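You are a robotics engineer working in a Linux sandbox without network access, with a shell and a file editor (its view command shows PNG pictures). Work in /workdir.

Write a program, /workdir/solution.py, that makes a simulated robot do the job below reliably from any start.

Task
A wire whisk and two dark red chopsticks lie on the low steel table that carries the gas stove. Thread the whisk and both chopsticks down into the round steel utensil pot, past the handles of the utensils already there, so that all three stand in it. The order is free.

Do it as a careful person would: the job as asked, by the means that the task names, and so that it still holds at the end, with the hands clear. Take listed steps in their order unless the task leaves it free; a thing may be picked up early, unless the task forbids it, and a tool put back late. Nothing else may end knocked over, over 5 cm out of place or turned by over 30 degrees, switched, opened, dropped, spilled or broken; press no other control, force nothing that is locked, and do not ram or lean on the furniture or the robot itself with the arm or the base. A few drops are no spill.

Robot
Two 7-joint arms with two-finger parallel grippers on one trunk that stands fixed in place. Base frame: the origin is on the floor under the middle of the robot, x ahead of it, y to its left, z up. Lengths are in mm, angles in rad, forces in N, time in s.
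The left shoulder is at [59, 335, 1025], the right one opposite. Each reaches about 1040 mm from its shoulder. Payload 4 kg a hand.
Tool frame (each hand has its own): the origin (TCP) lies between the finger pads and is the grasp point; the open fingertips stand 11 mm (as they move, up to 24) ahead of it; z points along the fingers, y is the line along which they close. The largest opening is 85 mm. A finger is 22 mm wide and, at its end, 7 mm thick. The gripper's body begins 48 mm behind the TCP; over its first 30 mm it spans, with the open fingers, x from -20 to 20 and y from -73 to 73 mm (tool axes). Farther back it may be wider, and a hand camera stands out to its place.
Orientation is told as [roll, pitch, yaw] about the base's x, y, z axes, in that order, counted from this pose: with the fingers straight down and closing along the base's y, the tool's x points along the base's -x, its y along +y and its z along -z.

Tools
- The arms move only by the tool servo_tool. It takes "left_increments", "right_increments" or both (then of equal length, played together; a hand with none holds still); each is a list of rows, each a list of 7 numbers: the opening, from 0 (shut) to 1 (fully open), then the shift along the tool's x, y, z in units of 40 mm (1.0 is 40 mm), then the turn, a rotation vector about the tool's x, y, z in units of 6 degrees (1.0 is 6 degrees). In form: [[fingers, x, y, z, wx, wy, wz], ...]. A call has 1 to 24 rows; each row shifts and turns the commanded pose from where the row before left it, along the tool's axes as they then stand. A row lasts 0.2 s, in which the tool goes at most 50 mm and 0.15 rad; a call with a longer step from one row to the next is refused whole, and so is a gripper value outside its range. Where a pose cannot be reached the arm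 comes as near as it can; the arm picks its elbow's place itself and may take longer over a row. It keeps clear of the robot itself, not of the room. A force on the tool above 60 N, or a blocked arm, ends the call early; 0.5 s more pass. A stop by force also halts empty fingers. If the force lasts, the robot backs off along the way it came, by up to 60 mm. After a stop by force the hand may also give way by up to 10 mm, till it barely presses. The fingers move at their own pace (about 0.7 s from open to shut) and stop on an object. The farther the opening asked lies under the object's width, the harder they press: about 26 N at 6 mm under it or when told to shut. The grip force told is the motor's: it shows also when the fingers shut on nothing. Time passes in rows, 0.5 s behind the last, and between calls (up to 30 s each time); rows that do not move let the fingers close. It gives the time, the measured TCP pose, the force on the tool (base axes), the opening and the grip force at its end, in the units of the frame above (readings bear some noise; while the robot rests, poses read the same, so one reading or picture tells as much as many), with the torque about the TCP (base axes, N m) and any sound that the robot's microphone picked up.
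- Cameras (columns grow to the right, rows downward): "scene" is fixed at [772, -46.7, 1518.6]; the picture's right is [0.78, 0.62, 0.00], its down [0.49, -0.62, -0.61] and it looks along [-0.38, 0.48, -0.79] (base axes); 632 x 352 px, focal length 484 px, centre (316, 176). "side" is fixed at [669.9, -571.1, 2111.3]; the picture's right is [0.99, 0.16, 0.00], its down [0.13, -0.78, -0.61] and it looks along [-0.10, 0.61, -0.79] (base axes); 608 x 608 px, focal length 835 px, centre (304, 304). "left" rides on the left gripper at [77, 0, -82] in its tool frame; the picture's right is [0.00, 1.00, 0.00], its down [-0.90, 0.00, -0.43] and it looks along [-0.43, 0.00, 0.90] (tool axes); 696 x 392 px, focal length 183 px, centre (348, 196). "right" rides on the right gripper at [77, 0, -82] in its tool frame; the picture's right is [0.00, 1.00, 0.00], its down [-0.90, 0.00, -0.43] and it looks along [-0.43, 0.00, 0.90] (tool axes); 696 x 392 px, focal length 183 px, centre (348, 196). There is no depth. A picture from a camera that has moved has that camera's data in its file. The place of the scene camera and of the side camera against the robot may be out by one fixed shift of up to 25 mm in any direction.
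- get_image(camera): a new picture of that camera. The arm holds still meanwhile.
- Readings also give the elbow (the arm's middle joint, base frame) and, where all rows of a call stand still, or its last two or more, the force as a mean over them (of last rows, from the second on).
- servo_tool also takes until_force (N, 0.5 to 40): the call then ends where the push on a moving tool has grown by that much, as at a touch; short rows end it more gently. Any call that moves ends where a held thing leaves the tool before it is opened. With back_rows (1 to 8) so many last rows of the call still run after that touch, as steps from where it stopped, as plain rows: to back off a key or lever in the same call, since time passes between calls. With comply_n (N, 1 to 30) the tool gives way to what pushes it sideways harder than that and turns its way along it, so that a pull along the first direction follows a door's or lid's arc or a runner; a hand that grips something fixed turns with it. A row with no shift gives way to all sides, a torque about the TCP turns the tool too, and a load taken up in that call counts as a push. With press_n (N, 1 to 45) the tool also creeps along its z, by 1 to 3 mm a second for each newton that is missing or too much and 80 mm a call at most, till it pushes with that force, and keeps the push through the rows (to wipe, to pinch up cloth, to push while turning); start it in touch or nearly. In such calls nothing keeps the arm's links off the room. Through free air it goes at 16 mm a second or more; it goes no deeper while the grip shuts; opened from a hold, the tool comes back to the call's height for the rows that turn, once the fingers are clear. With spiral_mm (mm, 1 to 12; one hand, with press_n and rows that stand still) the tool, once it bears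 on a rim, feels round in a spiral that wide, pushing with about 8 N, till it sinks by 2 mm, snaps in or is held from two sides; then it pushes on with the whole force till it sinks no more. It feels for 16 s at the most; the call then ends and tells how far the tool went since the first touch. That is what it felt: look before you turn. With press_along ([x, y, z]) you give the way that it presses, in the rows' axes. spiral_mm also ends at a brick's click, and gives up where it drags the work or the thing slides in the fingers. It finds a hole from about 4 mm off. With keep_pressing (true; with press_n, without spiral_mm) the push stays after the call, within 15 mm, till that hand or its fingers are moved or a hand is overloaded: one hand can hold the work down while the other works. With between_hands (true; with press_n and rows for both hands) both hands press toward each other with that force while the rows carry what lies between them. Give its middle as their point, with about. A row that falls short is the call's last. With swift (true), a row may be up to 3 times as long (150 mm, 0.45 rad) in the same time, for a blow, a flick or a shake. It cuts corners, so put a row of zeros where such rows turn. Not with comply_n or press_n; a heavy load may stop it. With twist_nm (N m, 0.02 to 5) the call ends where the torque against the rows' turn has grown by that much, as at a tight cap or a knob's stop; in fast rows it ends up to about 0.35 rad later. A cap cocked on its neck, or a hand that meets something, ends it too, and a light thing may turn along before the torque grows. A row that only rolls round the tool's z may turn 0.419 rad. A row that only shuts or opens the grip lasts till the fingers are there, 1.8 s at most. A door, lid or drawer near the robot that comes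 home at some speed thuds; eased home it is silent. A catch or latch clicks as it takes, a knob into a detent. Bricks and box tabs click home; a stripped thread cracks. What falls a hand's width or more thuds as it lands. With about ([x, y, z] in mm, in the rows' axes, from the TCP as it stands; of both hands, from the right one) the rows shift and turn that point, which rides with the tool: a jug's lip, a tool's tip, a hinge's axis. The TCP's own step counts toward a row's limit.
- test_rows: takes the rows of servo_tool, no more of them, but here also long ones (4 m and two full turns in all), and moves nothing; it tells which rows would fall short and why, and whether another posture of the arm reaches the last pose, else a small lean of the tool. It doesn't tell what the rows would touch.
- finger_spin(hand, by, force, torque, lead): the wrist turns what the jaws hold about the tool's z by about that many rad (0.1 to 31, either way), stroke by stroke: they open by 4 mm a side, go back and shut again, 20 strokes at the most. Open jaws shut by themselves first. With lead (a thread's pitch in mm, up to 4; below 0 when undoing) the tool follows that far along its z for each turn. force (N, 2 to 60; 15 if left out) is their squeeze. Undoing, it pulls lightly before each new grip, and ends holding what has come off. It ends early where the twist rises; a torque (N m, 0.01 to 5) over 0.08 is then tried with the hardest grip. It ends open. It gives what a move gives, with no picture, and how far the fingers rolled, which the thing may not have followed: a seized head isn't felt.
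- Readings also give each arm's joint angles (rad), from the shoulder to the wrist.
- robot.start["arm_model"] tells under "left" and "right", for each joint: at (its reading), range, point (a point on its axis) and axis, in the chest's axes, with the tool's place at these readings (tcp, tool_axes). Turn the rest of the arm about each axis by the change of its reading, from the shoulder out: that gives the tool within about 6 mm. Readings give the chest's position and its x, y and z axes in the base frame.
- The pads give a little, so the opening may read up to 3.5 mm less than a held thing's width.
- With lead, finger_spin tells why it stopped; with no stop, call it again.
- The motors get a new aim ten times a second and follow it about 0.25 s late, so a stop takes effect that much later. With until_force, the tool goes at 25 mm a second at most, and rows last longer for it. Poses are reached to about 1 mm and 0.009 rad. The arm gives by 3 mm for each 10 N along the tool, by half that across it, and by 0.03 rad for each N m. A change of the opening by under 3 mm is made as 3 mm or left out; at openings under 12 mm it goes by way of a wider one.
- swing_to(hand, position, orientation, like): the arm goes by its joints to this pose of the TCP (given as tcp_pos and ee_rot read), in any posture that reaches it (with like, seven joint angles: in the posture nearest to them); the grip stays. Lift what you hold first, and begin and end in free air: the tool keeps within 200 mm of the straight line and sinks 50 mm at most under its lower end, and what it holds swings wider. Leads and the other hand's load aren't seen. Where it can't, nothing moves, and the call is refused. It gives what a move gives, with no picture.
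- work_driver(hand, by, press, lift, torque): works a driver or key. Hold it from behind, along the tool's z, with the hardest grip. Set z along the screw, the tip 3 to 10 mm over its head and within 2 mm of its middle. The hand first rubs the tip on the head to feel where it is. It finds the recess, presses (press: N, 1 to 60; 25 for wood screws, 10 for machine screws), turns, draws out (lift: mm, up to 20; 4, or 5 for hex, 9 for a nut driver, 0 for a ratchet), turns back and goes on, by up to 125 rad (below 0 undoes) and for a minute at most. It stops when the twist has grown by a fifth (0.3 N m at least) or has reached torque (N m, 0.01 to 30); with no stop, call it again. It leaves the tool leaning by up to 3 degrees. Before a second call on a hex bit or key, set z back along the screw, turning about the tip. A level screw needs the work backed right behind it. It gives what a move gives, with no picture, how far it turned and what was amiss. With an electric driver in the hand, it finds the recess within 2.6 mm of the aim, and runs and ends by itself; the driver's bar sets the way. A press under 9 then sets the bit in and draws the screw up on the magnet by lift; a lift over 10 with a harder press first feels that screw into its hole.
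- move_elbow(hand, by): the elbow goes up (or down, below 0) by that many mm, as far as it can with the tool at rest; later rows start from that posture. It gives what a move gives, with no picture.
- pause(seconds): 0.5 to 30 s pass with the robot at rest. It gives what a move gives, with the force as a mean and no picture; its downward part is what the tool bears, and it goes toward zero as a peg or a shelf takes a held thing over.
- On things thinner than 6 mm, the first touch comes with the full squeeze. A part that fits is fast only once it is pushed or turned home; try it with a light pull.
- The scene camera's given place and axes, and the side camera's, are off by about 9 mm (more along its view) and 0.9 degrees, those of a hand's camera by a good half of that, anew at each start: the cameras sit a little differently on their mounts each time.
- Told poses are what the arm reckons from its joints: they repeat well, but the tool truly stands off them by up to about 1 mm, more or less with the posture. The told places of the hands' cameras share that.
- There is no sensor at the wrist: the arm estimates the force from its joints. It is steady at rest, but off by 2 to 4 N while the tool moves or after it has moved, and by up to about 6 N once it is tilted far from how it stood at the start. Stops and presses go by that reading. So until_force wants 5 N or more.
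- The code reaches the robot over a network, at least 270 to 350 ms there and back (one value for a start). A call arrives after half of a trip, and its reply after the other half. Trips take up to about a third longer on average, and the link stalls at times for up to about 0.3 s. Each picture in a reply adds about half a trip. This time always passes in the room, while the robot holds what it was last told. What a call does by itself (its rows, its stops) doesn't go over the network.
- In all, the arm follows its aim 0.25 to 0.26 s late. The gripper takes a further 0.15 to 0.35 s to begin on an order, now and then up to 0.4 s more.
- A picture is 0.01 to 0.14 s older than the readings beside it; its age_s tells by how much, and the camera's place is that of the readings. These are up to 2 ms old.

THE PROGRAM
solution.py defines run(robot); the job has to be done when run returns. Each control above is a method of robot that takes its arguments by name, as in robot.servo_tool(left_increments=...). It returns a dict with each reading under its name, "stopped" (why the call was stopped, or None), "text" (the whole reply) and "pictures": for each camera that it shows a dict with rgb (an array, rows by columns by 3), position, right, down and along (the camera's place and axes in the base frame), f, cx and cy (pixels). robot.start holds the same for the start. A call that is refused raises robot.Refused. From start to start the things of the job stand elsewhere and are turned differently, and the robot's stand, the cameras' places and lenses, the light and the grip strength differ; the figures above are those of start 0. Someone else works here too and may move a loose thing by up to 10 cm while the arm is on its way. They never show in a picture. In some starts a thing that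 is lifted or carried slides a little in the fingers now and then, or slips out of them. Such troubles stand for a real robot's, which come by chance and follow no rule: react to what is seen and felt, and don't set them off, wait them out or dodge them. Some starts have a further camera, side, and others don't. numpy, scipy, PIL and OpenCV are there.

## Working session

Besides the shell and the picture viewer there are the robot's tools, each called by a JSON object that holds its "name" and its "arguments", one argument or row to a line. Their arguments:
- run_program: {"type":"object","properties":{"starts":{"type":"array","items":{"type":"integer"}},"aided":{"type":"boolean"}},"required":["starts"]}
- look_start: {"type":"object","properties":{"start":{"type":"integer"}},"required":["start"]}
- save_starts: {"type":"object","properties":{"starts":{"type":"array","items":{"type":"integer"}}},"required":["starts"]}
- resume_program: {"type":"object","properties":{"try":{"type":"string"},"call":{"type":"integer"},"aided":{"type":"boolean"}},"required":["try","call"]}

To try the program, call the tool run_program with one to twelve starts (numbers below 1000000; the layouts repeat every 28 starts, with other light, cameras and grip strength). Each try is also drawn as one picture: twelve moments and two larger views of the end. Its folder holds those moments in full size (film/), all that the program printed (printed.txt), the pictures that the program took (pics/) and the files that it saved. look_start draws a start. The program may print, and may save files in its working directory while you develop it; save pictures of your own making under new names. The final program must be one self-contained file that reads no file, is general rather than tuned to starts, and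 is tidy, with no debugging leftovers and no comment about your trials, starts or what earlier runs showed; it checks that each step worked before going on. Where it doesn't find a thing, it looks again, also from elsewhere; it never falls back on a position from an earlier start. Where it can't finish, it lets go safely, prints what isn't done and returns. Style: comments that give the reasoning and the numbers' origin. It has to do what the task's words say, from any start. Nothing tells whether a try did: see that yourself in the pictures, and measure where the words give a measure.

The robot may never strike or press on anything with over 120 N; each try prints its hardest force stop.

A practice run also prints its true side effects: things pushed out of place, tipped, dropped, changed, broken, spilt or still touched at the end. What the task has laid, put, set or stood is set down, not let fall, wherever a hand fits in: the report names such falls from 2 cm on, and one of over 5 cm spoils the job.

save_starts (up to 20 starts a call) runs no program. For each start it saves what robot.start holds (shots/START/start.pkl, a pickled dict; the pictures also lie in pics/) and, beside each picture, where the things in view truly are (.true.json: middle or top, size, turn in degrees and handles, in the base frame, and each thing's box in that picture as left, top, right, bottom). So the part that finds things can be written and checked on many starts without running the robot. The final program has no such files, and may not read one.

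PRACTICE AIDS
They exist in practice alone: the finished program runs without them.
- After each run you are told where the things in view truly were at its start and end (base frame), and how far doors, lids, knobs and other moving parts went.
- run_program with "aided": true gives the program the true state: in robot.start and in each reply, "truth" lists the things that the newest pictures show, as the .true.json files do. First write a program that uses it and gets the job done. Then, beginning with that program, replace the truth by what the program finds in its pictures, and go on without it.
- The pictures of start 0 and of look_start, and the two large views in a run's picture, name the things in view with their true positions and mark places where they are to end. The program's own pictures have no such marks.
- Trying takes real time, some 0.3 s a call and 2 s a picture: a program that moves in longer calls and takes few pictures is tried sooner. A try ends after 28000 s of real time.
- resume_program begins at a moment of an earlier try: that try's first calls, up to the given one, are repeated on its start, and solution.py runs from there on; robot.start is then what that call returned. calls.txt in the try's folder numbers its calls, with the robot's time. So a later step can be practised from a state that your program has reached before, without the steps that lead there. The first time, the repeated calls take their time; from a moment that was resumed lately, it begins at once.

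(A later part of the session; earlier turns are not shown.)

```bash
cd /workdir; cat src/m3_motion.py src/m4_plan.py
```

```text
# ---------------------------------------------------------------- moving

class Setback(Exception):
    """A step did not work; the hand is to be freed and the scene looked at anew."""


def other(hand):
    return HANDS[hand == "left"]


class Body:
    """The robot's controls, with the newest readings kept."""

    def __init__(self, robot):
        self.robot, self.reading = robot, robot.start
        self.arms = {hand: Arm(robot.start, hand) for hand in HANDS}
        self.opening = dict.fromkeys(HANDS, FULL_OPENING)       # as last ordered
        self.held = dict.fromkeys(HANDS)                        # an Item in the tool frame
        self.world = None
        self.hands = []         # those that reach the bay
        self.failed = []        # tool poses that led to a setback

    def tool(self, hand):
        rotation = Rotation.from_euler("xyz", self.reading[hand + "_ee_rot"]).as_matrix()
        return pose(rotation @ TOOL_DOWN, self.reading[hand + "_tcp_pos"])

    def joints(self, hand):
        return np.array(self.reading[hand + "_joint angles"])

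    def width(self, hand):
        return self.reading[hand + "_width"]

    def rows(self, hand, rows, **stops):
        """Plays rows; tells why they were stopped, if they were."""
        for first in range(0, len(rows), 24):
            self.reading = self.robot.servo_tool(**{hand + "_increments": rows[first:first + 24]}, **stops)
            if self.reading["stopped"]:
                return self.reading["stopped"]
        return None

    def fingers(self, hand, opening):
        """Five still rows cover the gripper's delay and its travel."""
        self.opening[hand] = opening
        self.rows(hand, [[opening / FULL_OPENING] + [0.0] * 6] * 5)

    def follow(self, hand, goals, step, **stops):
        """Straight moves from pose to pose, in rows of at most step mm and 0.07 rad."""
        rows = []
        for now, goal in zip([self.tool(hand), *goals], goals):
            shift = goal[:3, 3] - now[:3, 3]
            spin = Rotation.from_matrix(now[:3, :3].T @ goal[:3, :3]).as_rotvec()
            n = int(max(np.linalg.norm(shift) / step, np.linalg.norm(spin) / 0.07)) + 1
            for i in range(n):
                rotation = now[:3, :3] @ Rotation.from_rotvec(spin * i / n).as_matrix()
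                rows.append([self.opening[hand] / FULL_OPENING, *(rotation.T @ shift / n / 40).tolist(),
                             *(spin / n / np.radians(6)).tolist()])
        return self.rows(hand, rows, **stops)

    def line(self, hand, goal, step=25, **stops):
        return self.follow(hand, [goal], step, **stops)

    def feel(self, hand, goal, force, expected=0, step=5):
        """Goes toward a pose until something is touched; gives the way that was left.
        The force estimate wanders by up to 4 N, so a touch with more than the expected way
        left counts only if a second push gets no farther."""
        left = np.inf
        for _ in range(10):
            stopped = self.line(hand, goal, step, until_force=force)
            before, left = left, np.linalg.norm(goal[:3, 3] - self.tool(hand)[:3, 3])
            if not stopped or left <= expected or before - left < 2 or self.lost(hand):
                break
        return left

    def lost(self, hand):
        """Whether the fingers have shut on nothing: a chopstick reads 6 mm."""
        return self.held[hand] is not None and self.width(hand) < 2

    def tried(self, tools):
        """A cost for poses within 8 mm and about 8 degrees of one that led to a setback."""
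        return 4 * sum(abs((tools - failed) * [60, 60, 60, 1]).max((1, 2)) < 8 for failed in self.failed)

    def balls(self, hand):
        balls = hand_balls(self.width(hand))
        return balls if self.held[hand] is None else np.r_[balls, self.held[hand].balls()]

    def robot_rods(self, hand):
        """The trunk and the other arm, as rods."""
        joints = self.arms[other(hand)].forward(self.joints(other(hand)))[1][0]
        tool, shoulder = self.tool(other(hand)), self.arms[hand].shoulder
        foot = shoulder * [1, 1, 0] + [0, 0, 690]       # the beam that carries both arms
        return [(joints[1], joints[3], 60), (joints[3], joints[5], 55), (joints[5], tool[:3, 3], 50),
                (apply(tool, [30, 0, -150]), apply(tool, [30, 0, -50]), 80),
                (foot, foot * [1, -1, 1], 130), (foot, shoulder, 70), (foot * [1, -1, 1], joints[1], 70)]

    def gap(self, hand, q, balls, skip=(), alone=False):
        """Clearance of the arm and of what rides on its tool, for a stack of postures;
        alone leaves the rest of the robot out."""
        tools, joints, _ = self.arms[hand].forward(q)
        share = np.linspace(0, 0.8, 5)[:, None]
        forearm = joints[:, 3, None] * (1 - share) + joints[:, 5, None] * share
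        points = np.concatenate([apply(tools, balls[:, :3]), forearm], 1)
        parts = [self.world.distance(points, skip)]
        if not alone:
            parts += [rod_distance(points, *rod) - 30 for rod in self.robot_rods(hand)]
        return (np.min(parts, axis=0) - np.r_[balls[:, 3], [52] * 5]).min(1)

    def route(self, hand, goal, room):
        """Postures that lead to the goal posture with room mm to spare (less near the ends,
        if they are tight), or None. Two knots between the ends are optimised, from several
        guesses. What is carried is kept low over the bay, where it can be picked up again."""
        arm, start, balls = self.arms[hand], self.joints(hand), self.balls(hand)
        ends = np.array([start, goal])
        end_gaps, end_places = self.gap(hand, ends, balls), arm.forward(ends)[0][:, :3, 3]

        def postures(knots, count):
            knots = knots.reshape(-1, 2, 7)
            chain = np.concatenate([ends[None, :1].repeat(len(knots), 0), knots,
                                    ends[None, 1:].repeat(len(knots), 0)], 1)
            t = np.linspace(0, 3, count)
            return np.maximum(0, 1 - abs(t[:, None] - np.arange(4))) @ chain, chain

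        def shortfall(q):
            places = arm.forward(q)[0][:, :3, 3]
            away = np.linalg.norm(places[:, None] - end_places, axis=2)
            return np.minimum(room, (end_gaps + 0.15 * away).min(1)) - self.gap(hand, q, balls)

        def residuals(knots):
            q, chain = postures(knots, 31)
            n, q = len(q), q.reshape(-1, 7)
            parts = [np.maximum(shortfall(q), 0) / 4, np.diff(chain, axis=1) * [2, 2, 1.4, 1.4, .8, .8, .5]]
            if self.held[hand] is not None:
                middle = local(self.world.bay, apply(arm.forward(q)[0], [self.held[hand].middle])[:, 0])
                parts.append(np.maximum(box_distance(middle, (130, 80, 0), (450, 290, 280)), 0) / 150)
            return np.concatenate([part.reshape(n, -1) for part in parts], 1)

        def slopes(knots):
            values = residuals(knots + np.r_[np.zeros((1, 14)), 2e-3 * np.eye(14)])
            return (values[1:] - values[0]).T / 2e-3

        def clear(knots):
            return shortfall(postures(knots, 151)[0][0]).max() < 0.25 * room - 3

        straight = (start + np.outer([1 / 3, 2 / 3], goal - start)).ravel()
        if self.held[hand] is None and clear(straight):
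            return ends
        bounds = np.tile(arm.low + 0.05, 2), np.tile(arm.high - 0.05, 2)
        for spread in (0.0, 0.7, 1.0, 1.0, 1.5, 1.5, 2.0, 2.0):
            noise = RNG.normal(size=(40, 7)) * [.2, .25, .3, .35, .5, .4, .5]
            guesses = np.clip(straight + spread * np.tile(noise, 2), *bounds)[:40 if spread else 1]
            guess = guesses[np.argmin((residuals(guesses) ** 2).sum(1))]
            knots = optimize.least_squares(lambda k: residuals(k)[0], guess, slopes, bounds,
                                           max_nfev=25, ftol=0.005).x
            if clear(knots):
                return postures(knots, 4)[0][0]
        return None

    def travel(self, hand, goal):
        """Swings to a posture along a clear route, in hops of at most 0.7 rad a joint, over
        which the robot's own way between two postures stays close to the planned one.
        Tells whether there was such a route."""
        for room in (25, 14):
            route = self.route(hand, goal, room)
            if route is not None:
                break
        else:
            return False
        for a, b in zip(route, route[1:]):
            hops = int(abs(b - a).max() / 0.7) + 1
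            for q in np.linspace(a, b, hops + 1)[1:]:
                self.swing(hand, q)
        return True

    def swing(self, hand, q):
        """One hop. Where the robot refuses it, as it may with a straight wrist, the tool follows
        the same path in rows."""
        arm = self.arms[hand]
        tool = arm.forward(q)[0][0]
        try:
            self.reading = self.robot.swing_to(
                hand=hand, position=tool[:3, 3].tolist(), like=q.tolist(),
                orientation=Rotation.from_matrix(tool[:3, :3] @ TOOL_DOWN).as_euler("xyz").tolist())
            stopped = self.reading["stopped"]
        except self.robot.Refused:
            stopped = self.follow(hand, arm.forward(np.linspace(self.joints(hand), q, 6)[1:])[0], 20)
        if stopped or self.lost(hand):
            raise Setback("a swing ended early: %s" % (stopped or "the hand is empty"))

    def best_postures(self, hand, goals, balls, skip=(), near=None, alone=False, room=0):
        """For each pose of a stack, the most comfortable posture with room mm to spare, and its
        cost (infinite where there is none)."""
        arm, seeds = self.arms[hand], 16
        near = self.joints(hand) if near is None else near
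        toward = goals[:, :3, 3].mean(0) - arm.shoulder
        q = [0, 0.8, 0, 1.2, 0, 0.8, 0] + RNG.uniform(-1, 1, (len(goals), seeds, 7)) * [.8, .4, 1.1, .4, 2, .8, 3]
        q[..., 0] += np.arctan2(toward[1], toward[0]) * arm.axes[0, 2]
        q[:, 0] = near
        q, arrived = arm.inverse(np.repeat(goals, seeds, 0), q.reshape(-1, 7))
        cost = arm.strain(q) + 0.15 * np.linalg.norm(q - near, axis=1)
        cost[~arrived] = np.inf
        if arrived.any():
            gap = self.gap(hand, q[arrived], balls, skip, alone) - room
            cost[arrived] += np.where(gap > 0, np.maximum(15 - gap, 0) / 10, np.inf)
        best = cost.reshape(-1, seeds).argmin(1) + seeds * np.arange(len(goals))
        return q[best], cost[best]

    def go(self, hand, goals, penalties=0, room=0):
        """Travels to the best of some poses; an empty hand gets room to open there."""
        balls = hand_balls(FULL_OPENING) if self.held[hand] is None else self.balls(hand)
        if len(goals):
            q, cost = self.best_postures(hand, np.array(goals), balls, room=room)
            if any(np.isfinite(cost[i]) and self.travel(hand, q[i]) for i in np.argsort(cost + penalties)[:3]):
                return
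        raise Setback("the %s arm has no clear way there" % hand)


# ---------------------------------------------------------------- choosing grips

APPROACH = 90           # the straight way in and out along the fingers
OPENINGS = {"whisk": 62.0, "chopstick": 20.0}       # about 8 mm of room on either side
HANDLE_OPENING = 34.0
PUSH_GAP = 6            # between a pushing finger and the item, as it comes down
GRIP_ROOM = 4           # the least clearance of the hand at a grip: twice the error of the survey

# The utensils leave a gap 36 mm wide along the pot's near wall. The slots are in the pot's
# frame: the foot on the floor, and a lean of 10 degrees away from the hand and the utensils'
# heads, so that what is let go settles out of the way. Later slots are for when one is blocked.
SLOTS = {"whisk": [(-38, 10), (-40, 0), (-34, 19), (-36, 6)],
         "chopstick": [(-42, -17), (-46, -8), (-37, -24), (-40, -12)]}
SLOT_AXIS = turn(Z, 56) @ turn(Y, 10) @ Z
# A held item's lower end is known to about 10 mm only, so it passes the rim at these points,
# some 30 mm from the wall and the handles, and goes over to its slot inside the pot.
ENTRIES = {"whisk": (-10, 20), "chopstick": (-22, 2)}
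# Rods round where an item's upper part comes to rest after it is let go.
STANDING = {"whisk": ((20, 45, 200), (38, 55, 255), 35), "chopstick": ((-22, 45, 150), (-8, 62, 200), 15)}


def tool_on(point, toward, pitch, roll, width, floor):
    """A tool pose astride a lying item, with its x along the item and the pads' rear edge at a point
    of the axis. It reaches as deep as the floor allows, but no more than 12 mm past the axis."""
    across = unit(np.cross(toward, Z))
    z = turn(toward, roll) @ turn(across, pitch) @ np.cross(toward, across)
    rotation = axes(z, toward)
    tool = pose(rotation, point - rotation @ [-PAD_HALF, 0, fingertip(width)])
    spare = apply(tool, pad_corners(width))[:, 2].min() - floor
    return shifted(tool, z * min(spare / -z[2], 12))


def grips(item, table):
    """Tool poses that take an item near the end that will be up, as (pose, the item in the tool
    frame with its lower end first, cost). That end stays over the rim, so the hand can set the
    item down on the pot's floor. A tool pitched toward the lower end comes in from higher up."""
    if item.kind == "whisk":
        # On the neck, which wedges in the pads when it hangs. The ten wires lie 36 degrees
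        # apart, and a roll of 18 degrees puts two on each pad: on one it would swivel.
        options = itertools.product([0], (200, 210), (-12, 0, 12, 24), (-18, 18, 0))
    else:
        options = itertools.product([0, 1], (208, 198, 190), (0, 10, 20, 30, 40), [0])
    floor = table + (2 if item.kind == "whisk" else 0.5)
    for low, s, pitch, roll in options:
        tool = tool_on(item.at(item.length - s if low else s), item.along * (1 if low else -1),
                       pitch, roll, OPENINGS[item.kind], floor)
        if item.kind == "whisk":
            cost = 2.0 * (roll == 0) + abs(pitch - 12) / 30
        else:
            # The flatter the pads' edge, the longer it bears on the stick.
            cost = abs(pitch - 10) / 15 + abs(s - 198) / 25
        in_hand = item.moved(np.linalg.inv(tool))
        yield tool, Item(item.kind, *in_hand.ends[::-1]) if low else in_hand, cost


def clear_grips(world, item, skip=()):
    """The grips that the hand fits in at and that lift the item freely, the best first."""
    found, skip = [], ("table", item, *skip)
    for tool, in_hand, cost in grips(item, world.table):
        way = along(tool, -APPROACH * tool[:3, 2])
        room = world.gap(way, hand_balls(OPENINGS[item.kind]), skip).min()
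        rubbing = world.gap(way, in_hand.balls(), skip)
        if room >= GRIP_ROOM and rubbing.min() >= min(rubbing[0], 4) - 1:
            found.append((tool, in_hand, cost + max(14 - room, 0) / 4))
    return sorted(found, key=lambda grip: grip[2])


def descent(world, kind, slot):
    """The lower end's way from over the rim into a slot, as shifts from its last place."""
    foot = np.array([*slot, POT_FLOOR])
    way = [(*ENTRIES[kind], POT_RIM + 30), (*ENTRIES[kind], POT_RIM - 20)]
    way += [foot + SLOT_AXIS * height for height in (115, 75, 45, 20, 0)]
    return (way - foot) @ world.pot[:3, :3].T


def settings(world, in_hand, slot):
    """Tool poses that stand a held item in a slot, from all sides that the hand fits in
    from, with their costs."""
    foot, up = apply(world.pot, [*slot, POT_FLOOR]), world.pot[:3, :3] @ SLOT_AXIS
    from_item = np.linalg.inv(pose(axes(in_hand.along, Z), in_hand.ends[0]))
    tools = np.array([pose(axes(up, world.pot[:3, :3] @ turn(Z, heading) @ X), foot) @ from_item
                      for heading in range(-60, 90, 10)])
    balls = hand_balls(OPENINGS[in_hand.kind])
    room = np.min([world.gap(shifted(tools, step), balls) for step in descent(world, in_hand.kind, slot)], 0)
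    return tools[room > 0], np.maximum(20 - room[room > 0], 0) / 4


def plan_setting(body, hand, in_hand, slot, near):
    """The best (cost, posture over the pot, tool pose in the pot) for setting a held item in, or None."""
    tools, costs = settings(body.world, in_hand, slot)
    if not len(tools):
        return None
    arm = body.arms[hand]
    q, strain = body.best_postures(hand, tools, hand_balls(OPENINGS[in_hand.kind]), near=near, alone=True)
    for step in descent(body.world, in_hand.kind, slot)[[4, 2, 0]]:
        q, arrived = arm.inverse(shifted(tools, step), q, steps=8)
        costs = np.where(arrived, costs, np.inf)
    costs = costs + strain + arm.strain(q)
    best = np.argmin(costs)
    return (costs[best], q[best], tools[best]) if np.isfinite(costs[best]) else None


def postures_before(body, hand, tools, width, skip):
    """For tool poses at the table: the postures at the start of the way in, and their costs."""
    arm = body.arms[hand]
    q, costs = body.best_postures(hand, tools, hand_balls(width), skip, alone=True)
    q, arrived = arm.inverse(shifted(tools, -APPROACH * tools[:, :3, 2]), q, steps=10)
    return q, np.where(arrived, costs + arm.strain(q) + body.tried(tools), np.inf)


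def plan_pick(body, item, skip=()):
    """The best (hand, posture before the grip, index into grips) from which the item can
    also be set into the pot, or None."""
    found = clear_grips(body.world, item, skip)[:16]
    best = None
    for hand in body.hands if found else ():
        tools = np.array([grip[0] for grip in found])
        q, costs = postures_before(body, hand, tools, OPENINGS[item.kind], ("table", item, *skip))
        costs = costs + [grip[2] for grip in found]
        for i in np.argsort(costs)[:5]:
            if np.isfinite(costs[i]):
                setting = plan_setting(body, hand, found[i][1], SLOTS[item.kind][0], q[i])
                if setting and (best is None or costs[i] + setting[0] < best[0]):
                    best = costs[i] + setting[0], hand, q[i], found[i][0], found[i][1]
    return best and best[1:]


def pushing_tools(world, item, s, ahead):
    """Poses of the shut hand beside an item, PUSH_GAP off it and 2 mm over the table, with their
    costs. Leaning the way it pushes, the hand gets in beside a wall."""
    corners, tools, costs = pad_corners(0), [], []
    for lean, pitch, spin in itertools.product((5, 15, 25, 35, 45), (-25, 0, 25), range(0, 360, 45)):
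        z = turn(np.cross(ahead, Z), lean).T @ turn(ahead, pitch) @ -Z
        rotation = axes(z, ahead) @ turn(Z, spin)
        tips = corners @ rotation.T
        lowest = tips[np.argmin(tips[:, 2])]
        # The leaning finger overhangs its lowest corner up to the item's height.
        off = item.radius(s) + PUSH_GAP + (item.at(s)[2] - world.table) * np.tan(np.radians(lean))
        place = item.at(s) - ahead * (off + ((tips - lowest) @ ahead).max())
        place[2] = world.table + 2
        tools.append(pose(rotation, place - lowest))
        costs.append(abs(lean - 15) / 20 + abs(pitch) / 25 + 1.5 * (spin % 90 > 0))
    return np.array(tools), np.array(costs)


def pushes(world, item):
    """Pushes from the side, as (opening, tool poses, their costs, the hand's move, the item afterward).
    An item rests on its two ends; pushed near one, it turns about the other."""
    if item.kind == "whisk":
        options = [(130, 10), (160, 10), (180, 10), (30, 237), (60, 237)]
    else:
        options = [(205, 0), (175, 0), (145, 0), (15, 220), (45, 220), (75, 220)]
    for (s, rest), side in itertools.product(options, (1, -1)):
        ahead, pivot = side * unit(np.cross(item.along, Z)), item.at(rest)
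        tools, costs = pushing_tools(world, item, s, ahead)
        for length in (20, 35, 50, 65, 85):
            angle = np.degrees(np.arctan(-side * length / (s - rest)))
            yield (0.0, tools, costs, pose(place=(length + PUSH_GAP) * ahead),
                   item.moved(upright(pivot, angle) @ pose(place=-pivot)))


def drags(world, item):
    """Like pushes, for drawing the whisk over the table by its handle, where the hand is slimmer
    than on the wires and may lean more."""
    tools, costs = [], []
    for s, pitch, roll in itertools.product((115, 90, 65, 40), (0, -20, 20, -40, 40), (0, -12, 12, -24, 24)):
        for way in (1, -1):
            tool = tool_on(item.at(s + 11 * way - 11), -way * item.along, pitch, roll, HANDLE_OPENING, world.table + 2)
            if fingertip(20) - local(tool, item.at(s - 11))[2] > 3:        # the shut pads reach past the axis
                tools.append(tool)
                costs.append(abs(s - 115) / 100 + abs(pitch) / 40 + abs(roll) / 20)
    pivot = item.at(70)
    for heading, length, angle in itertools.product(range(0, 360, 45), (40, 80, 130, 180), (0, -25, 25)):
        move = upright(pivot + turn(Z, heading) @ item.along * [length, length, 0], angle) @ pose(place=-pivot)
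        yield HANDLE_OPENING, np.array(tools), np.array(costs), move, item.moved(move)


def plan_shift(body, item):
    """The best (hand, posture before it, tool pose, opening, the hand's move) that shifts an item on the
    table to where it can be taken, or None."""
    world, skip, options = body.world, ("table", item), []

    def room(tools, move, width):
        stages = [tools + share * (move @ tools - tools) for share in (0, 0.4, 0.8, 1.1)]
        return np.min([world.gap(shifted(stage, -back * stage[:, :3, 2]), hand_balls(width), skip)
                       for stage in stages for back in (0, APPROACH / 2, APPROACH)], 0)

    def in_the_open(after):
        """Neither pressed against anything on the way, nor brought toward the table's front edge."""
        way = np.linspace(item.balls(), after.balls(), 6)
        gaps = (world.distance(way[..., :3], skip) - way[..., 3]).min(1)
        front = local(world.bay, way[[0, -1], :, :3])[..., 0].min(1)
        return gaps.min() >= min(gaps[0], 4) - 1 and front[1] >= min(front[0], 30) - 1

    for width, tools, costs, move, after in itertools.chain(
            pushes(world, item), drags(world, item) if item.kind == "whisk" else ()):
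        found = in_the_open(after) and clear_grips(world, after, (item,))
        if found:
            spare = room(tools, move, width)
            costs = costs + np.maximum(12 - spare, 0) / 3 + found[0][2] + np.abs(after.ends - item.ends).mean() / 50
            keep = [i for i in np.argsort(costs) if spare[i] >= GRIP_ROOM][:24]
            if keep:
                options.append((costs[keep], tools[keep], width, move, after))
    for costs, tools, width, move, after in sorted(options, key=lambda option: option[0][0])[:12]:
        plans = []
        for hand in body.hands:
            q, strain = postures_before(body, hand, tools, width, skip)
            strain[~body.arms[hand].inverse(move @ tools, q, steps=12)[1]] = np.inf
            i = np.argmin(strain + costs)
            plans.append((strain[i] + costs[i], hand, q[i], tools[i], width, move))
        best = min(plans, key=lambda plan: plan[0])
        if np.isfinite(best[0]) and plan_pick(body, after, (item,)):
            return best[1:]
    return None
```

```bash
cd /workdir; cat src/m5a_view.py src/m5b_room.py src/m5c_items.py; cat dev/rec.py
```

```text
# ---------------------------------------------------------------- pictures

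def finger_mask(shape, width):
    """1 where a hand camera sees past its own fingers. Their outline was read from pictures,
    in px from the middle column, shut and open; it has 10 px to spare for the mount's error."""
    shut = np.array([(-5, 204), (32, 204), (52, 250), (115, 275), (260, 392), (-5, 392)])
    wide = np.array([(62, 222), (102, 222), (160, 285), (228, 295), (320, 392), (50, 392)])
    outline = shut + (wide - shut) * min(width / FULL_OPENING, 1)
    mask = np.ones(shape, np.float32)
    for side in (-1, 1):
        cv2.fillPoly(mask, [(outline * [side, 1] + [shape[1] / 2, 0]).astype(np.int32)], 0)
    mask[335:] = 0      # the palm
    return mask


class View:
    """A picture and where it was taken from; a hand's camera also has its tool's pose and opening."""

    def __init__(self, picture, tool=None, width=None):
        self.rgb = np.asarray(picture["rgb"], np.uint8)
        self.told = pose(axes(picture["along"], np.array(picture["right"])), picture["position"])
        self.pose, self.tool = self.told, tool
        self.focal, self.centre = picture["f"], np.array([picture["cx"], picture["cy"]]) - 0.5
        shape = self.rgb.shape[:2]
        self.free = np.ones(shape, np.float32) if width is None else finger_mask(shape, width)
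        # On the logarithm, an edge in the shade counts as much as one in the light.
        self.log = np.log(self.rgb.astype(np.float32) + 12)
        self.fields = {}

    def pixels(self, points):
        seen = local(self.pose, points)
        depth = np.where(seen[..., 2:] > 20, seen[..., 2:], np.nan)
        return np.nan_to_num(seen[..., :2] / depth * self.focal + self.centre, nan=-99)

    def sample(self, image, pixels):
        """An image's values between its pixels, zero outside it."""
        flat = pixels.reshape(-1, 2).astype(np.float32)
        block = np.r_[flat, np.zeros((-len(flat) % 1024, 2), np.float32)].reshape(-1, 1024, 2)
        values = cv2.remap(image, block, None, cv2.INTER_LINEAR)
        return values.reshape(-1, *image.shape[2:])[:len(flat)].reshape(pixels.shape[:-1] + image.shape[2:])

    def sees(self, points):
        return self.sample(self.free, self.pixels(points)) > 0.99

    def without(self, solids):
        """A copy that leaves out what convex solids cover, each given by points on it."""
        cover = np.zeros(self.free.shape, np.uint8)
        for solid in solids:
            pixels = self.pixels(solid)
            pixels = pixels[(pixels != -99).all(1)].round().astype(np.int32)
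            if len(pixels):
                cv2.fillConvexPoly(cover, cv2.convexHull(pixels), 1)
        view = copy.copy(self)
        view.free, view.fields = self.free * (cv2.dilate(cover, np.ones((5, 5))) == 0), {}
        return view

    def support(self, feature, points, directions, blur):
        """For each point, how clearly a feature runs through it in its direction (up to 1),
        and whether the view has the point at all."""
        if (feature, blur) not in self.fields:
            self.fields[feature, blur] = np.dstack(
                [cv2.GaussianBlur(feature(self.log), (0, 0), blur) * self.free[..., None], self.free])
        pixels = self.pixels(points)
        run = self.pixels(points + directions) - pixels
        angle = 2 * np.arctan2(run[..., 1], run[..., 0])
        field = self.sample(self.fields[feature, blur], pixels)
        return field[..., 0] * np.cos(angle) + field[..., 1] * np.sin(angle), field[..., 2]


def edges(image):
    """Edges of a colour image as (cos, sin) of twice their direction, which makes dark-to-light
    and light-to-dark alike. The length tends to 1 for a step well over the grain."""
    smooth = cv2.GaussianBlur(image, (0, 0), 0.8)
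    gx, gy = (cv2.Sobel(smooth, cv2.CV_32F, dx, 1 - dx, scale=1 / 8) for dx in (1, 0))
    field = np.dstack([(gy * gy - gx * gx).mean(2), (-2 * gx * gy).mean(2)])
    slope = np.sqrt((gx * gx + gy * gy).mean(2))[..., None]
    return field / (slope * (slope + 0.06) + 1e-6)


def red_lines(image):
    """Like edges, for thin red lines. The mix of the channels is zero on grey steel at any
    brightness and nearly so on wood; lacquer gives 0.6, and still 0.1 in a gleam."""
    red = cv2.GaussianBlur(image @ np.float32([1, -1.8, 0.8]), (0, 0), 1.8)
    xx, yy, xy = (cv2.Sobel(red, cv2.CV_32F, dx, 2 - dx, scale=1 / 4) for dx in (2, 0, 1))
    field = np.dstack([xx - yy, 2 * xy])
    return field / (np.linalg.norm(field, axis=2, keepdims=True) + 0.01)


class Pattern:
    """Where a feature shows on a shape: lines (from, to, weight) in the shape's own frame,
    cut into points. A weight under zero marks where the feature must not show."""

    def __init__(self, feature, spacing, lines):
        points, directions, weights = [], [], []
        for a, b, weight in lines:
            span = np.subtract(b, a)
            n = int(np.linalg.norm(span) / spacing) + 1
            points += [a + span * (i + 0.5) / n for i in range(n)]
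            directions += [unit(span)] * n
            weights += [weight] * n
        self.feature, self.points, self.directions = feature, np.array(points), np.array(directions)
        self.weights = np.array(weights) / np.maximum(weights, 0).sum()

    def score(self, views, frames, blur=1):
        """For a stack of poses, the mean support over the views that see each point."""
        points, directions = apply(frames, self.points), self.directions @ frames[:, :3, :3].transpose(0, 2, 1)
        total, count = np.sum([view.support(self.feature, points, directions, blur) for view in views], 0)
        return total / np.maximum(count, 1) @ self.weights

    def search(self, views, frame, low, high, cell, yaws):
        """Tries the shape on a frame's plane at all places from low to high and at all yaws;
        gives the best pose at each yaw and its score. The pictures are laid flat at a few
        heights, so that each point of the pattern is one shifted copy of a flat picture."""
        reach = int(np.hypot(*self.points.T[:2]).max() / cell) + 1
        xs, ys = (np.arange(a - reach * cell, b + reach * cell, cell / 2) for a, b in zip(low, high))
        levels, fields = np.round(self.points[:, 2] / (4.5 * cell)), {}
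        for level in set(levels):
            height = self.points[levels == level, 2].mean()
            grid = apply(frame, np.stack(np.broadcast_arrays(xs, ys[:, None], height), -1))
            total, count = 0, 0
            for view in views:
                seen = cv2.erode(view.sees(grid).astype(np.float32), np.ones((5, 5)))[..., None]
                total, count = total + self.feature(view.sample(view.log, view.pixels(grid))) * seen, count + seen
            field = cv2.GaussianBlur(total / np.maximum(count, 1), (0, 0), 1.5)[::2, ::2]
            fields[level] = field[..., 0] + 1j * field[..., 1]
        rows, columns = np.subtract(field.shape[:2], 2 * reach)
        frames, scores = [], []
        for yaw in yaws:
            cells = np.round(self.points @ turn(Z, yaw).T / cell).astype(int) + reach
            runs = self.directions @ turn(Z, yaw).T @ [1, -1j, 0]
            score = sum(fields[level][j:j + rows, i:i + columns] * np.complex64(weight)
                        for (i, j, _), level, weight in zip(cells, levels, self.weights * runs ** 2)).real
            j, i = np.unravel_index(np.argmax(score), score.shape)
            frames.append(frame @ upright((xs[2 * (i + reach)], ys[2 * (j + reach)], 0), yaw))
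            scores.append(score[j, i])
        return np.array(frames), np.array(scores)

    def fit(self, views, frame, spread, blurs=(2, 1, 0.6)):
        """The best pose near a frame, and its score. spread is the doubt in the frame's place (mm)
        and turn (degrees), along its own axes. Guesses are drawn in a cloud that follows the
        best of them and shrinks, while the pictures are sharpened."""
        mean, cloud = np.zeros(6), np.eye(6)
        for blur in np.repeat(blurs, 4):
            guesses = RNG.multivariate_normal(mean, cloud, 250)
            scores = self.score(views, frame @ small_moves(guesses * spread), blur)
            best = guesses[np.argsort(0.002 * (guesses ** 2).sum(1) - scores)[:25]]
            cloud = np.cov(best.T) + 0.15 * cloud
            mean = best.mean(0)
        frames = frame @ small_moves(mean[None] * spread)
        return frames[0], self.score(views, frames)[0]


def small_moves(steps):
    """A stack of poses from shifts (mm) and rotation vectors (degrees)."""
    moves = np.tile(np.eye(4), (len(steps), 1, 1))
    moves[:, :3, 3], moves[:, :3, :3] = steps[:, :3], Rotation.from_rotvec(np.radians(steps[:, 3:])).as_matrix()
    return moves


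# The open pads' edges in the tool frame, read from pictures: inner face, then the side that
# faces the camera.
PADS = Pattern(edges, 3, [(np.multiply(a, (1, side, 1)), np.multiply(b, (1, side, 1)), weight)
                          for side in (-1, 1) for a, b, weight in [
    ((-10.5, 42.6, -26.4), (-10.5, 42.6, 8), 1), ((-9.5, 42.6, 9), (9.5, 42.6, 9), 1),
    ((10.5, 44.4, -26.4), (10.5, 44.4, 9), 1), ((10.5, 49.4, -26.4), (10.5, 49.4, 9), 1),
    ((10.5, 43.6, 9), (10.5, 49.4, 9), 2), ((10.5, 43.6, -26.4), (10.5, 49.4, -26.4), 2)]])


def pads_in_camera(views):
    """The point between the open pads in the camera's frame, as seen and as told.
    In the median of the views only the fingers stay sharp."""
    still = copy.copy(views[0])
    still.log, still.free = np.median([view.log for view in views], 0), np.ones_like(still.free)
    still.pose, still.fields = np.linalg.inv(still.tool) @ still.told, {}
    seen, _ = max((PADS.fit([still], pose(), (4, 4, 5, 0.4, 0.4, 0.4), (4, 2, 1, 0.6)) for _ in range(4)),
                  key=lambda fit: fit[1])
    middle = PADS.points.mean(0)
    return local(still.pose, apply(seen, middle)), local(still.pose, middle)


def mount_error(views):
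    """How a hand camera really sits against its told place, as a pose in its own frame. The arm's
    poses are good to 1 mm, so the right mount is the one under which the open fingers show where
    they are, and the rays to features shared by two pictures meet."""
    sift, features = cv2.SIFT_create(contrastThreshold=0.015, enable_precise_upscale=True), []
    for view in views:
        spots, looks = sift.detectAndCompute(cv2.cvtColor(view.rgb, cv2.COLOR_RGB2GRAY), view.free.astype(np.uint8))
        if len(spots) > 10:
            rays = np.c_[(np.array([spot.pt for spot in spots]) - view.centre) / view.focal, np.ones(len(spots))]
            features.append((view, rays, np.sqrt(looks / (looks.sum(1, keepdims=True) + 1e-9))))
    pads_seen, pads_told = pads_in_camera(views)

    def mount(x):
        rotation = Rotation.from_rotvec(x * 0.01).as_matrix()       # x in usual errors
        return pose(rotation, pads_told - rotation @ pads_seen)

    def misses(x, a, b, rays_a, rays_b):
        between = np.linalg.inv(a.told @ mount(x)) @ b.told @ mount(x)
        essential = np.cross(np.eye(3), unit(between[:3, 3])) @ between[:3, :3]
        line_a, line_b = rays_b @ essential.T, rays_a @ essential
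        return a.focal * (rays_a * line_a).sum(1) / np.sqrt((line_a[:, :2] ** 2 + line_b[:, :2] ** 2).sum(1))

    x, pairs = np.zeros(3), []
    for (a, rays_a, looks_a), (b, rays_b, looks_b) in itertools.combinations(features, 2):
        found = [(m.queryIdx, m.trainIdx) for m, runner_up in cv2.BFMatcher().knnMatch(looks_a, looks_b, k=2)
                 if m.distance < 0.8 * runner_up.distance]
        if found and np.linalg.norm(a.told[:3, 3] - b.told[:3, 3]) > 30:
            rays = rays_a[[i for i, _ in found]], rays_b[[j for _, j in found]]
            near = abs(misses(x, a, b, *rays)) < 8
            pairs.append((a, b, rays[0][near], rays[1][near]))
    for scale in (2, 0.7, 0.3):         # px; gleams move between views and must not count
        x = optimize.least_squares(lambda x: np.concatenate([misses(x, *pair) for pair in pairs] + [0.3 * x]),
                                   x, loss="cauchy", f_scale=scale).x
    return mount(x)


# ---------------------------------------------------------------- finding the furniture

TABLE_HEIGHT = 680      # over the floor; only the first, rough search relies on it

# Edges that show clearly in pictures, in each shape's own frame.
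BAY = Pattern(edges, 40, [(a, b, 1) for a, b in [
    ((-30, -6, 117), (650, -6, 117)), ((0, -50, 116), (650, -50, 116)),     # worktop: side, seam
    ((-30, -5, 78), (600, -5, 78)), ((-32, -450, 117), (-32, -6, 117)),     # lower side, front
    ((-1, -450, 116), (-1, -6, 116)),                                       # front seam
    ((0, 3, 0), (650, 3, 0)), ((680, 3, 0), (680, 400, 0)),                 # table: side, back
    ((2, 3, 5), (2, 600, 5)), ((15, 3, 4), (15, 375, 4)),                   # lip
    ((55, 367, 149), (460, 367, 149)), ((40, 375, 38), (460, 375, 38)),     # stove: side
    ((51, 370, 154), (51, 800, 154)), ((462, 370, 154), (462, 500, 154))]])  # front, back
BLOCK_CORNERS = np.array([[(x, y, z) for x, z in BLOCK_OUTLINE] for y in (-BLOCK_HALF, BLOCK_HALF)])
BLOCK = Pattern(edges, 15, [(*BLOCK_CORNERS[:, i], 1) for i in range(3)]
                + [(*side[i:i + 2], 1) for side in BLOCK_CORNERS for i in range(3)])
RIM = np.array([turn(Z, angle) @ [POT_RADIUS - 2, 0, POT_RIM] for angle in range(0, 361, 10)])
POT = Pattern(edges, 15, [(a, b, 1) for a, b in zip(RIM, RIM[1:])] + [(a, b, 0.5) for a, b, _ in HANDLES])


def rough_bay(views):
    """The bay's pose to about 30 mm, from all places and headings in front of the robot, or None."""
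    frames, scores = BAY.search(views, pose(place=Z * TABLE_HEIGHT), (0, -1000), (1000, 700), 8,
                                np.arange(-90, 90, 1.5))
    return frames[np.argmax(scores)] if scores.max() > 0.17 else None


def find_in_bay(views, bay, pattern):
    """The pose of the block or the pot, and its score."""
    frames, _ = pattern.search(views, bay, (50, 40), (640, 340), 5, range(0, 360, 5))
    return pattern.fit(views, frames[np.argmax(pattern.score(views, frames, 2))], (4, 4, 0, 0, 0, 4))


def place_furniture(world, views):
    """Puts the bay, the block and the pot where the views show them; tells whether they do.
    A right fit scores 0.3 to 0.5."""
    frames, scores = BAY.search(views, world.bay, (-48, -48), (48, 48), 4, np.arange(-3, 3.1, 0.5))
    bay, score = BAY.fit(views, frames[np.argmax(scores)], (3, 3, 4, 0, 0, 0.4))
    (block, block_score), (pot, pot_score) = (find_in_bay(views, bay, shape) for shape in (BLOCK, POT))
    if min(score, block_score, pot_score) < 0.22:
        return False
    world.bay, world.block, world.pot = bay, block, pot
    return True


def score_in_place(pattern, frame, views):
    return pattern.fit(views, frame, (2, 2, 0, 0, 0, 1), (1, 0.6))[1]


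def furniture_in_place(world, views):
    """Whether the pot and the block, which stand loose, still show where they were found.
    In views of the table they score over 0.4 there, and about 0.2 if they are 25 mm off."""
    return min(score_in_place(POT, world.pot, views), score_in_place(BLOCK, world.block, views)) > 0.33


# ---------------------------------------------------------------- finding the items

MODELS = {kind: Item.lying(kind, np.zeros(2), 0, 0) for kind in PROFILES}      # in a frame on the table


def lengthwise(item, stations, share, beside, weight):
    """Lines along an item, at a share of its radius plus some mm to the side (along y)."""
    points = item.at(stations) + np.outer(item.radius(stations) * share + beside, Y)
    return [(a, b, weight) for a, b in zip(points, points[1:])]


def chopstick_lines(offsets, beyond):
    """Lines that run along a chopstick and, unlike the table's edges, not beyond its ends."""
    return [line for stations, weight in (([1, 219], 1), ([-beyond, -1], -1), ([221, 220 + beyond], -1))
            for beside in offsets for line in lengthwise(MODELS["chopstick"], stations, 0, beside, weight)]


def whisk_lines():
    """The whisk is filled with edges that run along it, its handle's gleams and its wires,
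    and has bare table round it. Its two ends and the ferrule give edges across."""
    item, handle, wires = MODELS["whisk"], [16, 116], [140, 176, 216, 237, 262, 280]
    lines = [(item.at(s) - Y * item.radius(s), item.at(s) + Y * item.radius(s), 2) for s in (13, 120, 129, 284)]
    for side in (-1, 1):
        lines += lengthwise(item, handle, side * 0.9, 0, 1) + lengthwise(item, handle, side * 0.3, 0, 0.5)
        lines += lengthwise(item, wires, side * 0.9, 0, 1) + lengthwise(item, wires, side * 0.4, 0, 0.5)
        lines += lengthwise(item, handle, side, side * 12, -0.7) + lengthwise(item, wires, side, side * 7, -1)
        lines += lengthwise(item, [-12, 8], 0, side * 7, -1) + lengthwise(item, [292, 310], 0, side * 10, -1)
    return lines


LYING = {"whisk": Pattern(edges, 8, whisk_lines()), "chopstick": Pattern(red_lines, 4, chopstick_lines([0], 45))}
CLOSE_BY = dict(LYING, chopstick=Pattern(red_lines, 4, chopstick_lines([0], 10)))
CHOPSTICK_SIDES = Pattern(edges, 4, chopstick_lines([-2.7, 2.7], 10))
# Bare table scores up to 0.16 with either pattern, the whisk 0.24 or more, a chopstick 0.32.
LEAST_SCORE = {"whisk": 0.185, "chopstick": 0.22}


def box_points(low, high):
    return np.stack(np.meshgrid(*np.linspace(low, high, 12).T), -1).reshape(-1, 3)


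def ball_points(balls):
    return np.concatenate([balls[:, :3] + way * balls[:, 3:] for way in np.r_[np.eye(3), -np.eye(3)]])


def furniture_solids(world):
    """What borders on the bay's bare table, and the slit at its side."""
    window = (-100, -250, 0), (700, 600, 200)
    boxes = [(low, high) for low, high in np.clip(FURNITURE, *window) if (low < high).all()]
    return [apply(world.bay, box_points(*box)) for box in boxes + [((0, -20, 0), (680, 5, 0))]]


def bay_solids(world):
    """The block, the pot, and the space over the pot that things standing in it may take."""
    in_pot = [np.r_[RIM, RIM * [1, 1, 0]], np.r_[RIM, RIM * [1.7, 1.7, 2]]]
    in_pot += [ball_points(np.array([(*a, radius), (*b, radius)])) for a, b, radius in HANDLES + HEADS]
    return [apply(world.block, BLOCK_CORNERS.reshape(-1, 3))] + [apply(world.pot, solid) for solid in in_pot]


def find_lying(world, views):
    """The chopsticks and the whisk that lie in the bay. What is found is blanked out, so that it
    is not found twice; for the whisk, which is mere edges, so is all furniture."""
    def find(kind, cell, yaws):
        frames, scores = LYING[kind].search(views, world.bay, (0, 5), (620, 375), cell, yaws)
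        return LYING[kind].fit(views, frames[np.argmax(scores)], (5, 2, 0, 0, 0, 1.5))

    items, views = [], [view.without(bay_solids(world)) for view in views]
    for _ in range(WANTED["chopstick"]):
        frame, score = find("chopstick", 3, np.arange(0, 180, 1.5))
        if score < LEAST_SCORE["chopstick"]:
            break
        # The red fades toward the thin end; the sides' edges tell the ends better.
        frame, _ = CHOPSTICK_SIDES.fit(views, frame, (8, 0.5, 0, 0, 0, 0.2), (1, 0.6))
        items.append(MODELS["chopstick"].moved(frame))
        views = [view.without([ball_points(items[-1].balls() + [0, 0, 0, 1])]) for view in views]
    views = [view.without(furniture_solids(world)) for view in views]
    frame, score = find("whisk", 4, np.arange(0, 360, 4))
    return items + [MODELS["whisk"].moved(frame)] * int(score >= LEAST_SCORE["whisk"])


def lying_shift(world, view, item):
    """The small move from where an item was found to where a close view shows it, or None if
    it no longer lies there. One view tells the place along the item less well than the
    survey did, so that is only checked."""
    view, pattern = view.without(bay_solids(world)), CLOSE_BY[item.kind]
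    found = pose(axes(Z, item.along), [*item.middle[:2], world.table])
    seen, _ = pattern.fit([view], found, (5, 4, 0, 0, 0, 2.5) if item.kind == "whisk" else (0, 3, 0, 0, 0, 1.5))
    seen = seen @ pose(place=-local(found, seen[:3, 3])[0] * X)
    slides = np.arange(-100, 101, 4)
    frames = seen @ small_moves(np.outer(slides, np.eye(6)[0]))
    shares = view.sees(apply(frames, pattern.points[pattern.weights > 0])).mean(1)
    if shares[slides == 0] < 0.25:      # too little of it shows to tell
        return pose()
    merits = pattern.score([view], frames) - LEAST_SCORE[item.kind] * shares - abs(slides) / 5000
    shift = seen @ np.linalg.inv(found)
    strayed = np.linalg.norm(apply(shift, item.ends) - item.ends, axis=1).max()
    return shift if merits.max() > 0 and abs(slides[np.argmax(merits)]) < 18 and strayed < 18 else None


def held_item(view, tool, width, item):
    """A held item as a view from the side shows it, and the fit's score. The pads keep it in
    their plane; in that it may have crept toward the fingertips and swivelled about the grip.
    A slide along itself hardly shows against the pot's dark inside; the floor is felt for instead."""
    def frame_on(thing, across):
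        return pose(axes(np.cross(thing.along, across), thing.along), thing.at(grip))

    grip = (apply(tool, Z * 15) - item.ends[0]) @ item.along
    pivot, pattern = frame_on(item, tool[:3, 1]), CLOSE_BY[item.kind]
    # The pattern of the lying item serves, rolled so that it faces the camera.
    placed = (np.linalg.inv(pivot) @ frame_on(item, np.cross(view.pose[:3, 3] - item.middle, item.along))
              @ np.linalg.inv(frame_on(MODELS[item.kind], Y)))
    fingers = hand_balls(width)[:28]
    view = view.without([apply(tool, ball_points(fingers[fingers[:, 1] * side > 0])) for side in (-1, 1)])
    steps, ranges = np.zeros(6), ((-5, 0, 5), (-5, 0, 5), np.arange(-70, 71, 1.5))
    for blur in (1.5, 0.8):
        grid = steps + [(slide, 0, creep, 0, swivel, 0) for slide, creep, swivel in itertools.product(*ranges)]
        scores = pattern.score([view], pivot @ small_moves(grid) @ placed, blur)
        steps = grid[np.argmax(scores - np.abs(grid) @ [0.001, 0, 0.002, 0, 0.001, 0])]
        ranges = (range(-4, 5), range(-4, 5), np.arange(-2, 2.1, 0.4))
    steps[0] = 0
    return item.moved(pivot @ small_moves(steps[None])[0] @ np.linalg.inv(pivot)), scores.max()


import pickle, time, traceback
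class Rec:
    def __init__(s,r):
        s.r=r; s.start=r.start; s.Refused=r.Refused; s.log=[('start',{},r.start)]
    def __getattr__(s,name):
        f=getattr(s.r,name)
        def call(**kw):
            rep=f(**kw); s.log.append((name,kw,rep))
            if name!='get_image':
                h=kw.get('hand') or ('left' if 'left_increments' in kw else 'right')
                if rep.get('stopped') and 'as much as was asked' not in rep['stopped']:
                    print('  #%d'%(len(s.log)-1),name[:5],h[0],'t%.0f'%rep['t'],np.round(rep[h+'_tcp_pos'],1).tolist(),'F',np.round(rep[h+'_force']).astype(int).tolist(),'w',rep[h+'_width'],kw.get('until_force',''),(rep.get('stopped') or '')[:90])
            return rep
        return call
JOB=[]; NOTES=[]
def _n(): return '#%d'%(len(JOB[0].robot.log)-1)
def _it(x): return '%s%s'%(x.kind[:2],local(JOB[0].world.bay,x.ends)[:,:2].round().astype(int).tolist())
def _held(x): return 'p%.1f y%.1f tip%s'%(np.degrees(np.arcsin(-x.along[2])),np.degrees(np.arcsin(-x.along[1])),x.ends[0].round().astype(int).tolist())
def _fr(f): return '(%.1f %.1f %.1f|%.1f)'%(*f[:3,3],np.degrees(np.arctan2(f[1,0],f[0,0])))
def _wrap(name,show,cls=None,before=False):
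    f=getattr(cls,name) if cls else globals()[name]
    def g(*a,**k):
        if before: print(_n(),name,show(None,*a))
        r=f(*a,**k)
        if not before: print(_n(),name,show(r,*a))
        return r
    setattr(cls,name,g) if cls else globals().__setitem__(name,g)
_init=Job.__init__
def _i(s,r): _init(s,r); JOB[:]=[s]
Job.__init__=_i
_wrap('place_furniture',lambda r,w,v:'%s n%d '%(r,len(v))+(' '.join([_fr(w.bay),_fr(np.linalg.inv(w.bay)@w.block),_fr(np.linalg.inv(w.bay)@w.pot)]) if r else ''))
_wrap('find_lying',lambda r,w,v:'n%d '%len(v)+' '.join(map(_it,r)))
_wrap('lying_shift',lambda r,w,v,it:None if r is None else (np.cross(it.along,apply(r,it.ends)-it.ends)[:,2]).round(1).tolist())
def _hi(r,v,tool,w,it):
    J=JOB[0]
    NOTES.append(dict(prior=it.ends,got=r[0].ends,kind=it.kind,tool=tool,pose=v.pose,pot=J.world.pot,hand=J.busy,i=len(J.robot.log)-1,mount=J.mounts[J.busy]))
    return '%s -> %s %.2f w%.1f foot%s'%(_held(it.moved(np.linalg.inv(tool))),_held(r[0].moved(np.linalg.inv(tool))),r[1],J.body.width(J.busy),local(J.world.pot,r[0].ends[0]).round().astype(int).tolist())
_wrap('held_item',_hi)
_wrap('score_in_place',lambda r,p,f,v:'%.2f'%r)
_wrap('lower',lambda r,*a:'%.1f'%r,Job)
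for _k in ('pick','shift'): _wrap(_k,lambda r,s,it,h,*a:_it(it)+' '+h+(' open%d %s'%(a[2],_it(it.moved(a[3]))) if len(a)>3 else ''),Job,True)
_wrap('lay_back',lambda *a:'',Job,True)
_tr=Body.travel
def _t(s,h,q):
    r=_tr(s,h,q)
    if not r: print(_n(),"NOROUTE",h)
    return r
Body.travel=_t
_run=run
def run(robot):
    import sys
    out=sys.stdout; sys.stdout=open('trace.txt','w',buffering=1)
    r=Rec(robot)
    try: _run(r)
    except Exception: print(traceback.format_exc())
    finally:
        pickle.dump(r.log,open('log.pkl','wb')); pickle.dump(NOTES,open('notes.pkl','wb'))
        print('calls',len(r.log),'t',[x[2]['t'] for x in r.log if 't' in x[2]][-1],'cpu %.0f'%time.process_time())
        sys.stdout=out
```

```bash
cd /workdir; ls runs | tail -8; cat runs/019_start52/trace.txt | cut -c1-200; cat dev/sm.sh; cat dev/ed.py; cat dev/mc.py
```

```text
017_start39
017_start40
018_start36
018_start64
018_start8
019_start50
019_start52
019_start59
#22 place_furniture True n3 (502.9 -50.4 681.2|0.7) (345.3 134.7 0.0|-1.4) (436.9 265.4 0.0|0.2)
#37 place_furniture True n7 (499.7 -49.2 679.8|0.0) (344.9 135.1 0.0|-0.3) (435.1 264.8 0.0|-0.8)
#64 place_furniture True n14 (500.1 -50.0 680.1|-0.0) (345.2 135.5 0.0|0.1) (435.1 265.5 0.0|-0.8)
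#77 score_in_place 0.52
#77 score_in_place 0.44
#77 find_lying n3 ch[[20, 130], [240, 129]] ch[[381, 16], [166, 61]] wh[[338, 358], [55, 297]]
#77 pick ch[[20, 130], [240, 129]] left
#85 lying_shift [1.7, 1.9]
#100 held_item p10.1 y-0.1 tip[184, 0, 56] -> p10.7 y-0.1 tip[184, 0, 59] 0.66 w6.0 foot[-19, 3, 180]
#100 score_in_place 0.32
#103 held_item p10.7 y-0.1 tip[184, 0, 59] -> p10.2 y-0.1 tip[184, 0, 58] 0.65 w6.0 foot[-22, 1, 129]
#103 score_in_place 0.31
#106 lower -2.5
#127 score_in_place 0.56
#127 score_in_place 0.46
#127 find_lying n3 ch[[379, 19], [163, 63]] wh[[336, 358], [53, 299]]
#127 pick ch[[379, 19], [163, 63]] left
#131 lying_shift [0.8, -0.5]
#147 held_item p30.0 y0.1 tip[168, 0, 123] -> p30.6 y0.1 tip[166, 0, 126] 0.67 w6.0 foot[-19, 3, 180]
#147 score_in_place 0.34
#150 held_item p30.6 y0.1 tip[166, 0, 126] -> p30.5 y0.1 tip[167, 0, 126] 0.60 w6.0 foot[-21, 1, 130]
#150 score_in_place 0.30
#153 lower -1.1
#172 score_in_place 0.53
#172 score_in_place 0.45
#172 find_lying n3 wh[[337, 359], [53, 301]]
#172 pick wh[[337, 359], [53, 301]] left
#176 lying_shift [-7.0, 8.7]
#190 held_item p24.1 y0.3 tip[181, 1, 93] -> p53.7 y0.2 tip[117, 1, 173] 0.20 w43.2 foot[78, 73, 189]
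#190 score_in_place 0.21
#193 lay_back 
Looking again: the whisk found no way down to the pot's floor.
#210 score_in_place 0.55
#210 score_in_place 0.45
#210 find_lying n3 
#223 score_in_place 0.42
#223 score_in_place 0.47
#223 find_lying n7 
#238 score_in_place 0.43
#238 score_in_place 0.43
#238 find_lying n10 
#254 score_in_place 0.40
#254 score_in_place 0.44
#254 find_lying n14 
#264 score_in_place 0.48
#264 score_in_place 0.44
#264 find_lying n3 
#279 score_in_place 0.40
#279 score_in_place 0.47
#279 find_lying n7 
#292 score_in_place 0.43
#292 score_in_place 0.43
#292 find_lying n10 
#305 score_in_place 0.41
#305 score_in_place 0.44
#305 find_lying n14 
Not set into the pot: whisk.
calls 309 t 749.6 cpu 74
for d in /workdir/runs/$1_start*; do echo "$(basename $d): $(grep -E 'lower|NOROUTE|Looking|[0-9] shift |lay_back|Going|stays|Stopped|Not set|All three|Trace|Error|calls' $d/trace.txt | sed -e 's/^#[0-9]* //' -e 's/All three stand in the pot./OK/' | cut -c1-90 | tr '\n' '|')"; done
def sub(f,a,b):
    s=open('/workdir/src/'+f).read(); assert s.count(a)==1,(f,a,s.count(a)); open('/workdir/src/'+f,'w').write(s.replace(a,b))
from data import *
import time
def placements(W,kind,n,seed=1):
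    rng=np.random.default_rng(seed); out=[]
    while len(out)<n:
        m=[rng.uniform(80,330),rng.uniform(10,370),0]; a=rng.uniform(0,2*np.pi) if len(out)%2 else rng.normal()*.25+np.pi*rng.integers(2)
        it=Item.lying(kind,apply(W.bay,m),a,W.table); W.lying=[]
        b=it.balls(); b[:,2]+=8*(local(W.bay,b[:,:3])[:,0]<25)
        e=local(W.bay,it.ends)
        if W.gap(pose()[None],b,('table',))[0]>0 and e[:,0].min()>(-30 if kind=='whisk' else 18) and e[:,1].min()>4: out.append(it)
    return out
def setup(run):
    L=load(run); W=world(run)
    class R: start=L[0][2]; Refused=Exception
    b=Body(R); b.world=W; b.reading=[x[2] for x in L if 'left_width' in x[2]][-1]; b.hands=list(HANDS); W.doubt=0
    return b,W
if __name__=='__main__':
    b,W=setup(sys.argv[1]); kind=sys.argv[2]; c=collections.Counter(); t0=time.time()
    for it in placements(W,kind,int(sys.argv[3])):
        W.lying=[it]
        r='pick' if plan_pick(b,it) else (lambda p:'none' if not p else 'drag' if p[3] else 'push')(plan_shift(b,it))
        c[r]+=1
        if r=='none': print(local(W.bay,it.ends)[:,:2].round().astype(int).tolist(),len(clear_grips(W,it)),flush=True)
    print(c,'%.0fs'%(time.time()-t0))
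```

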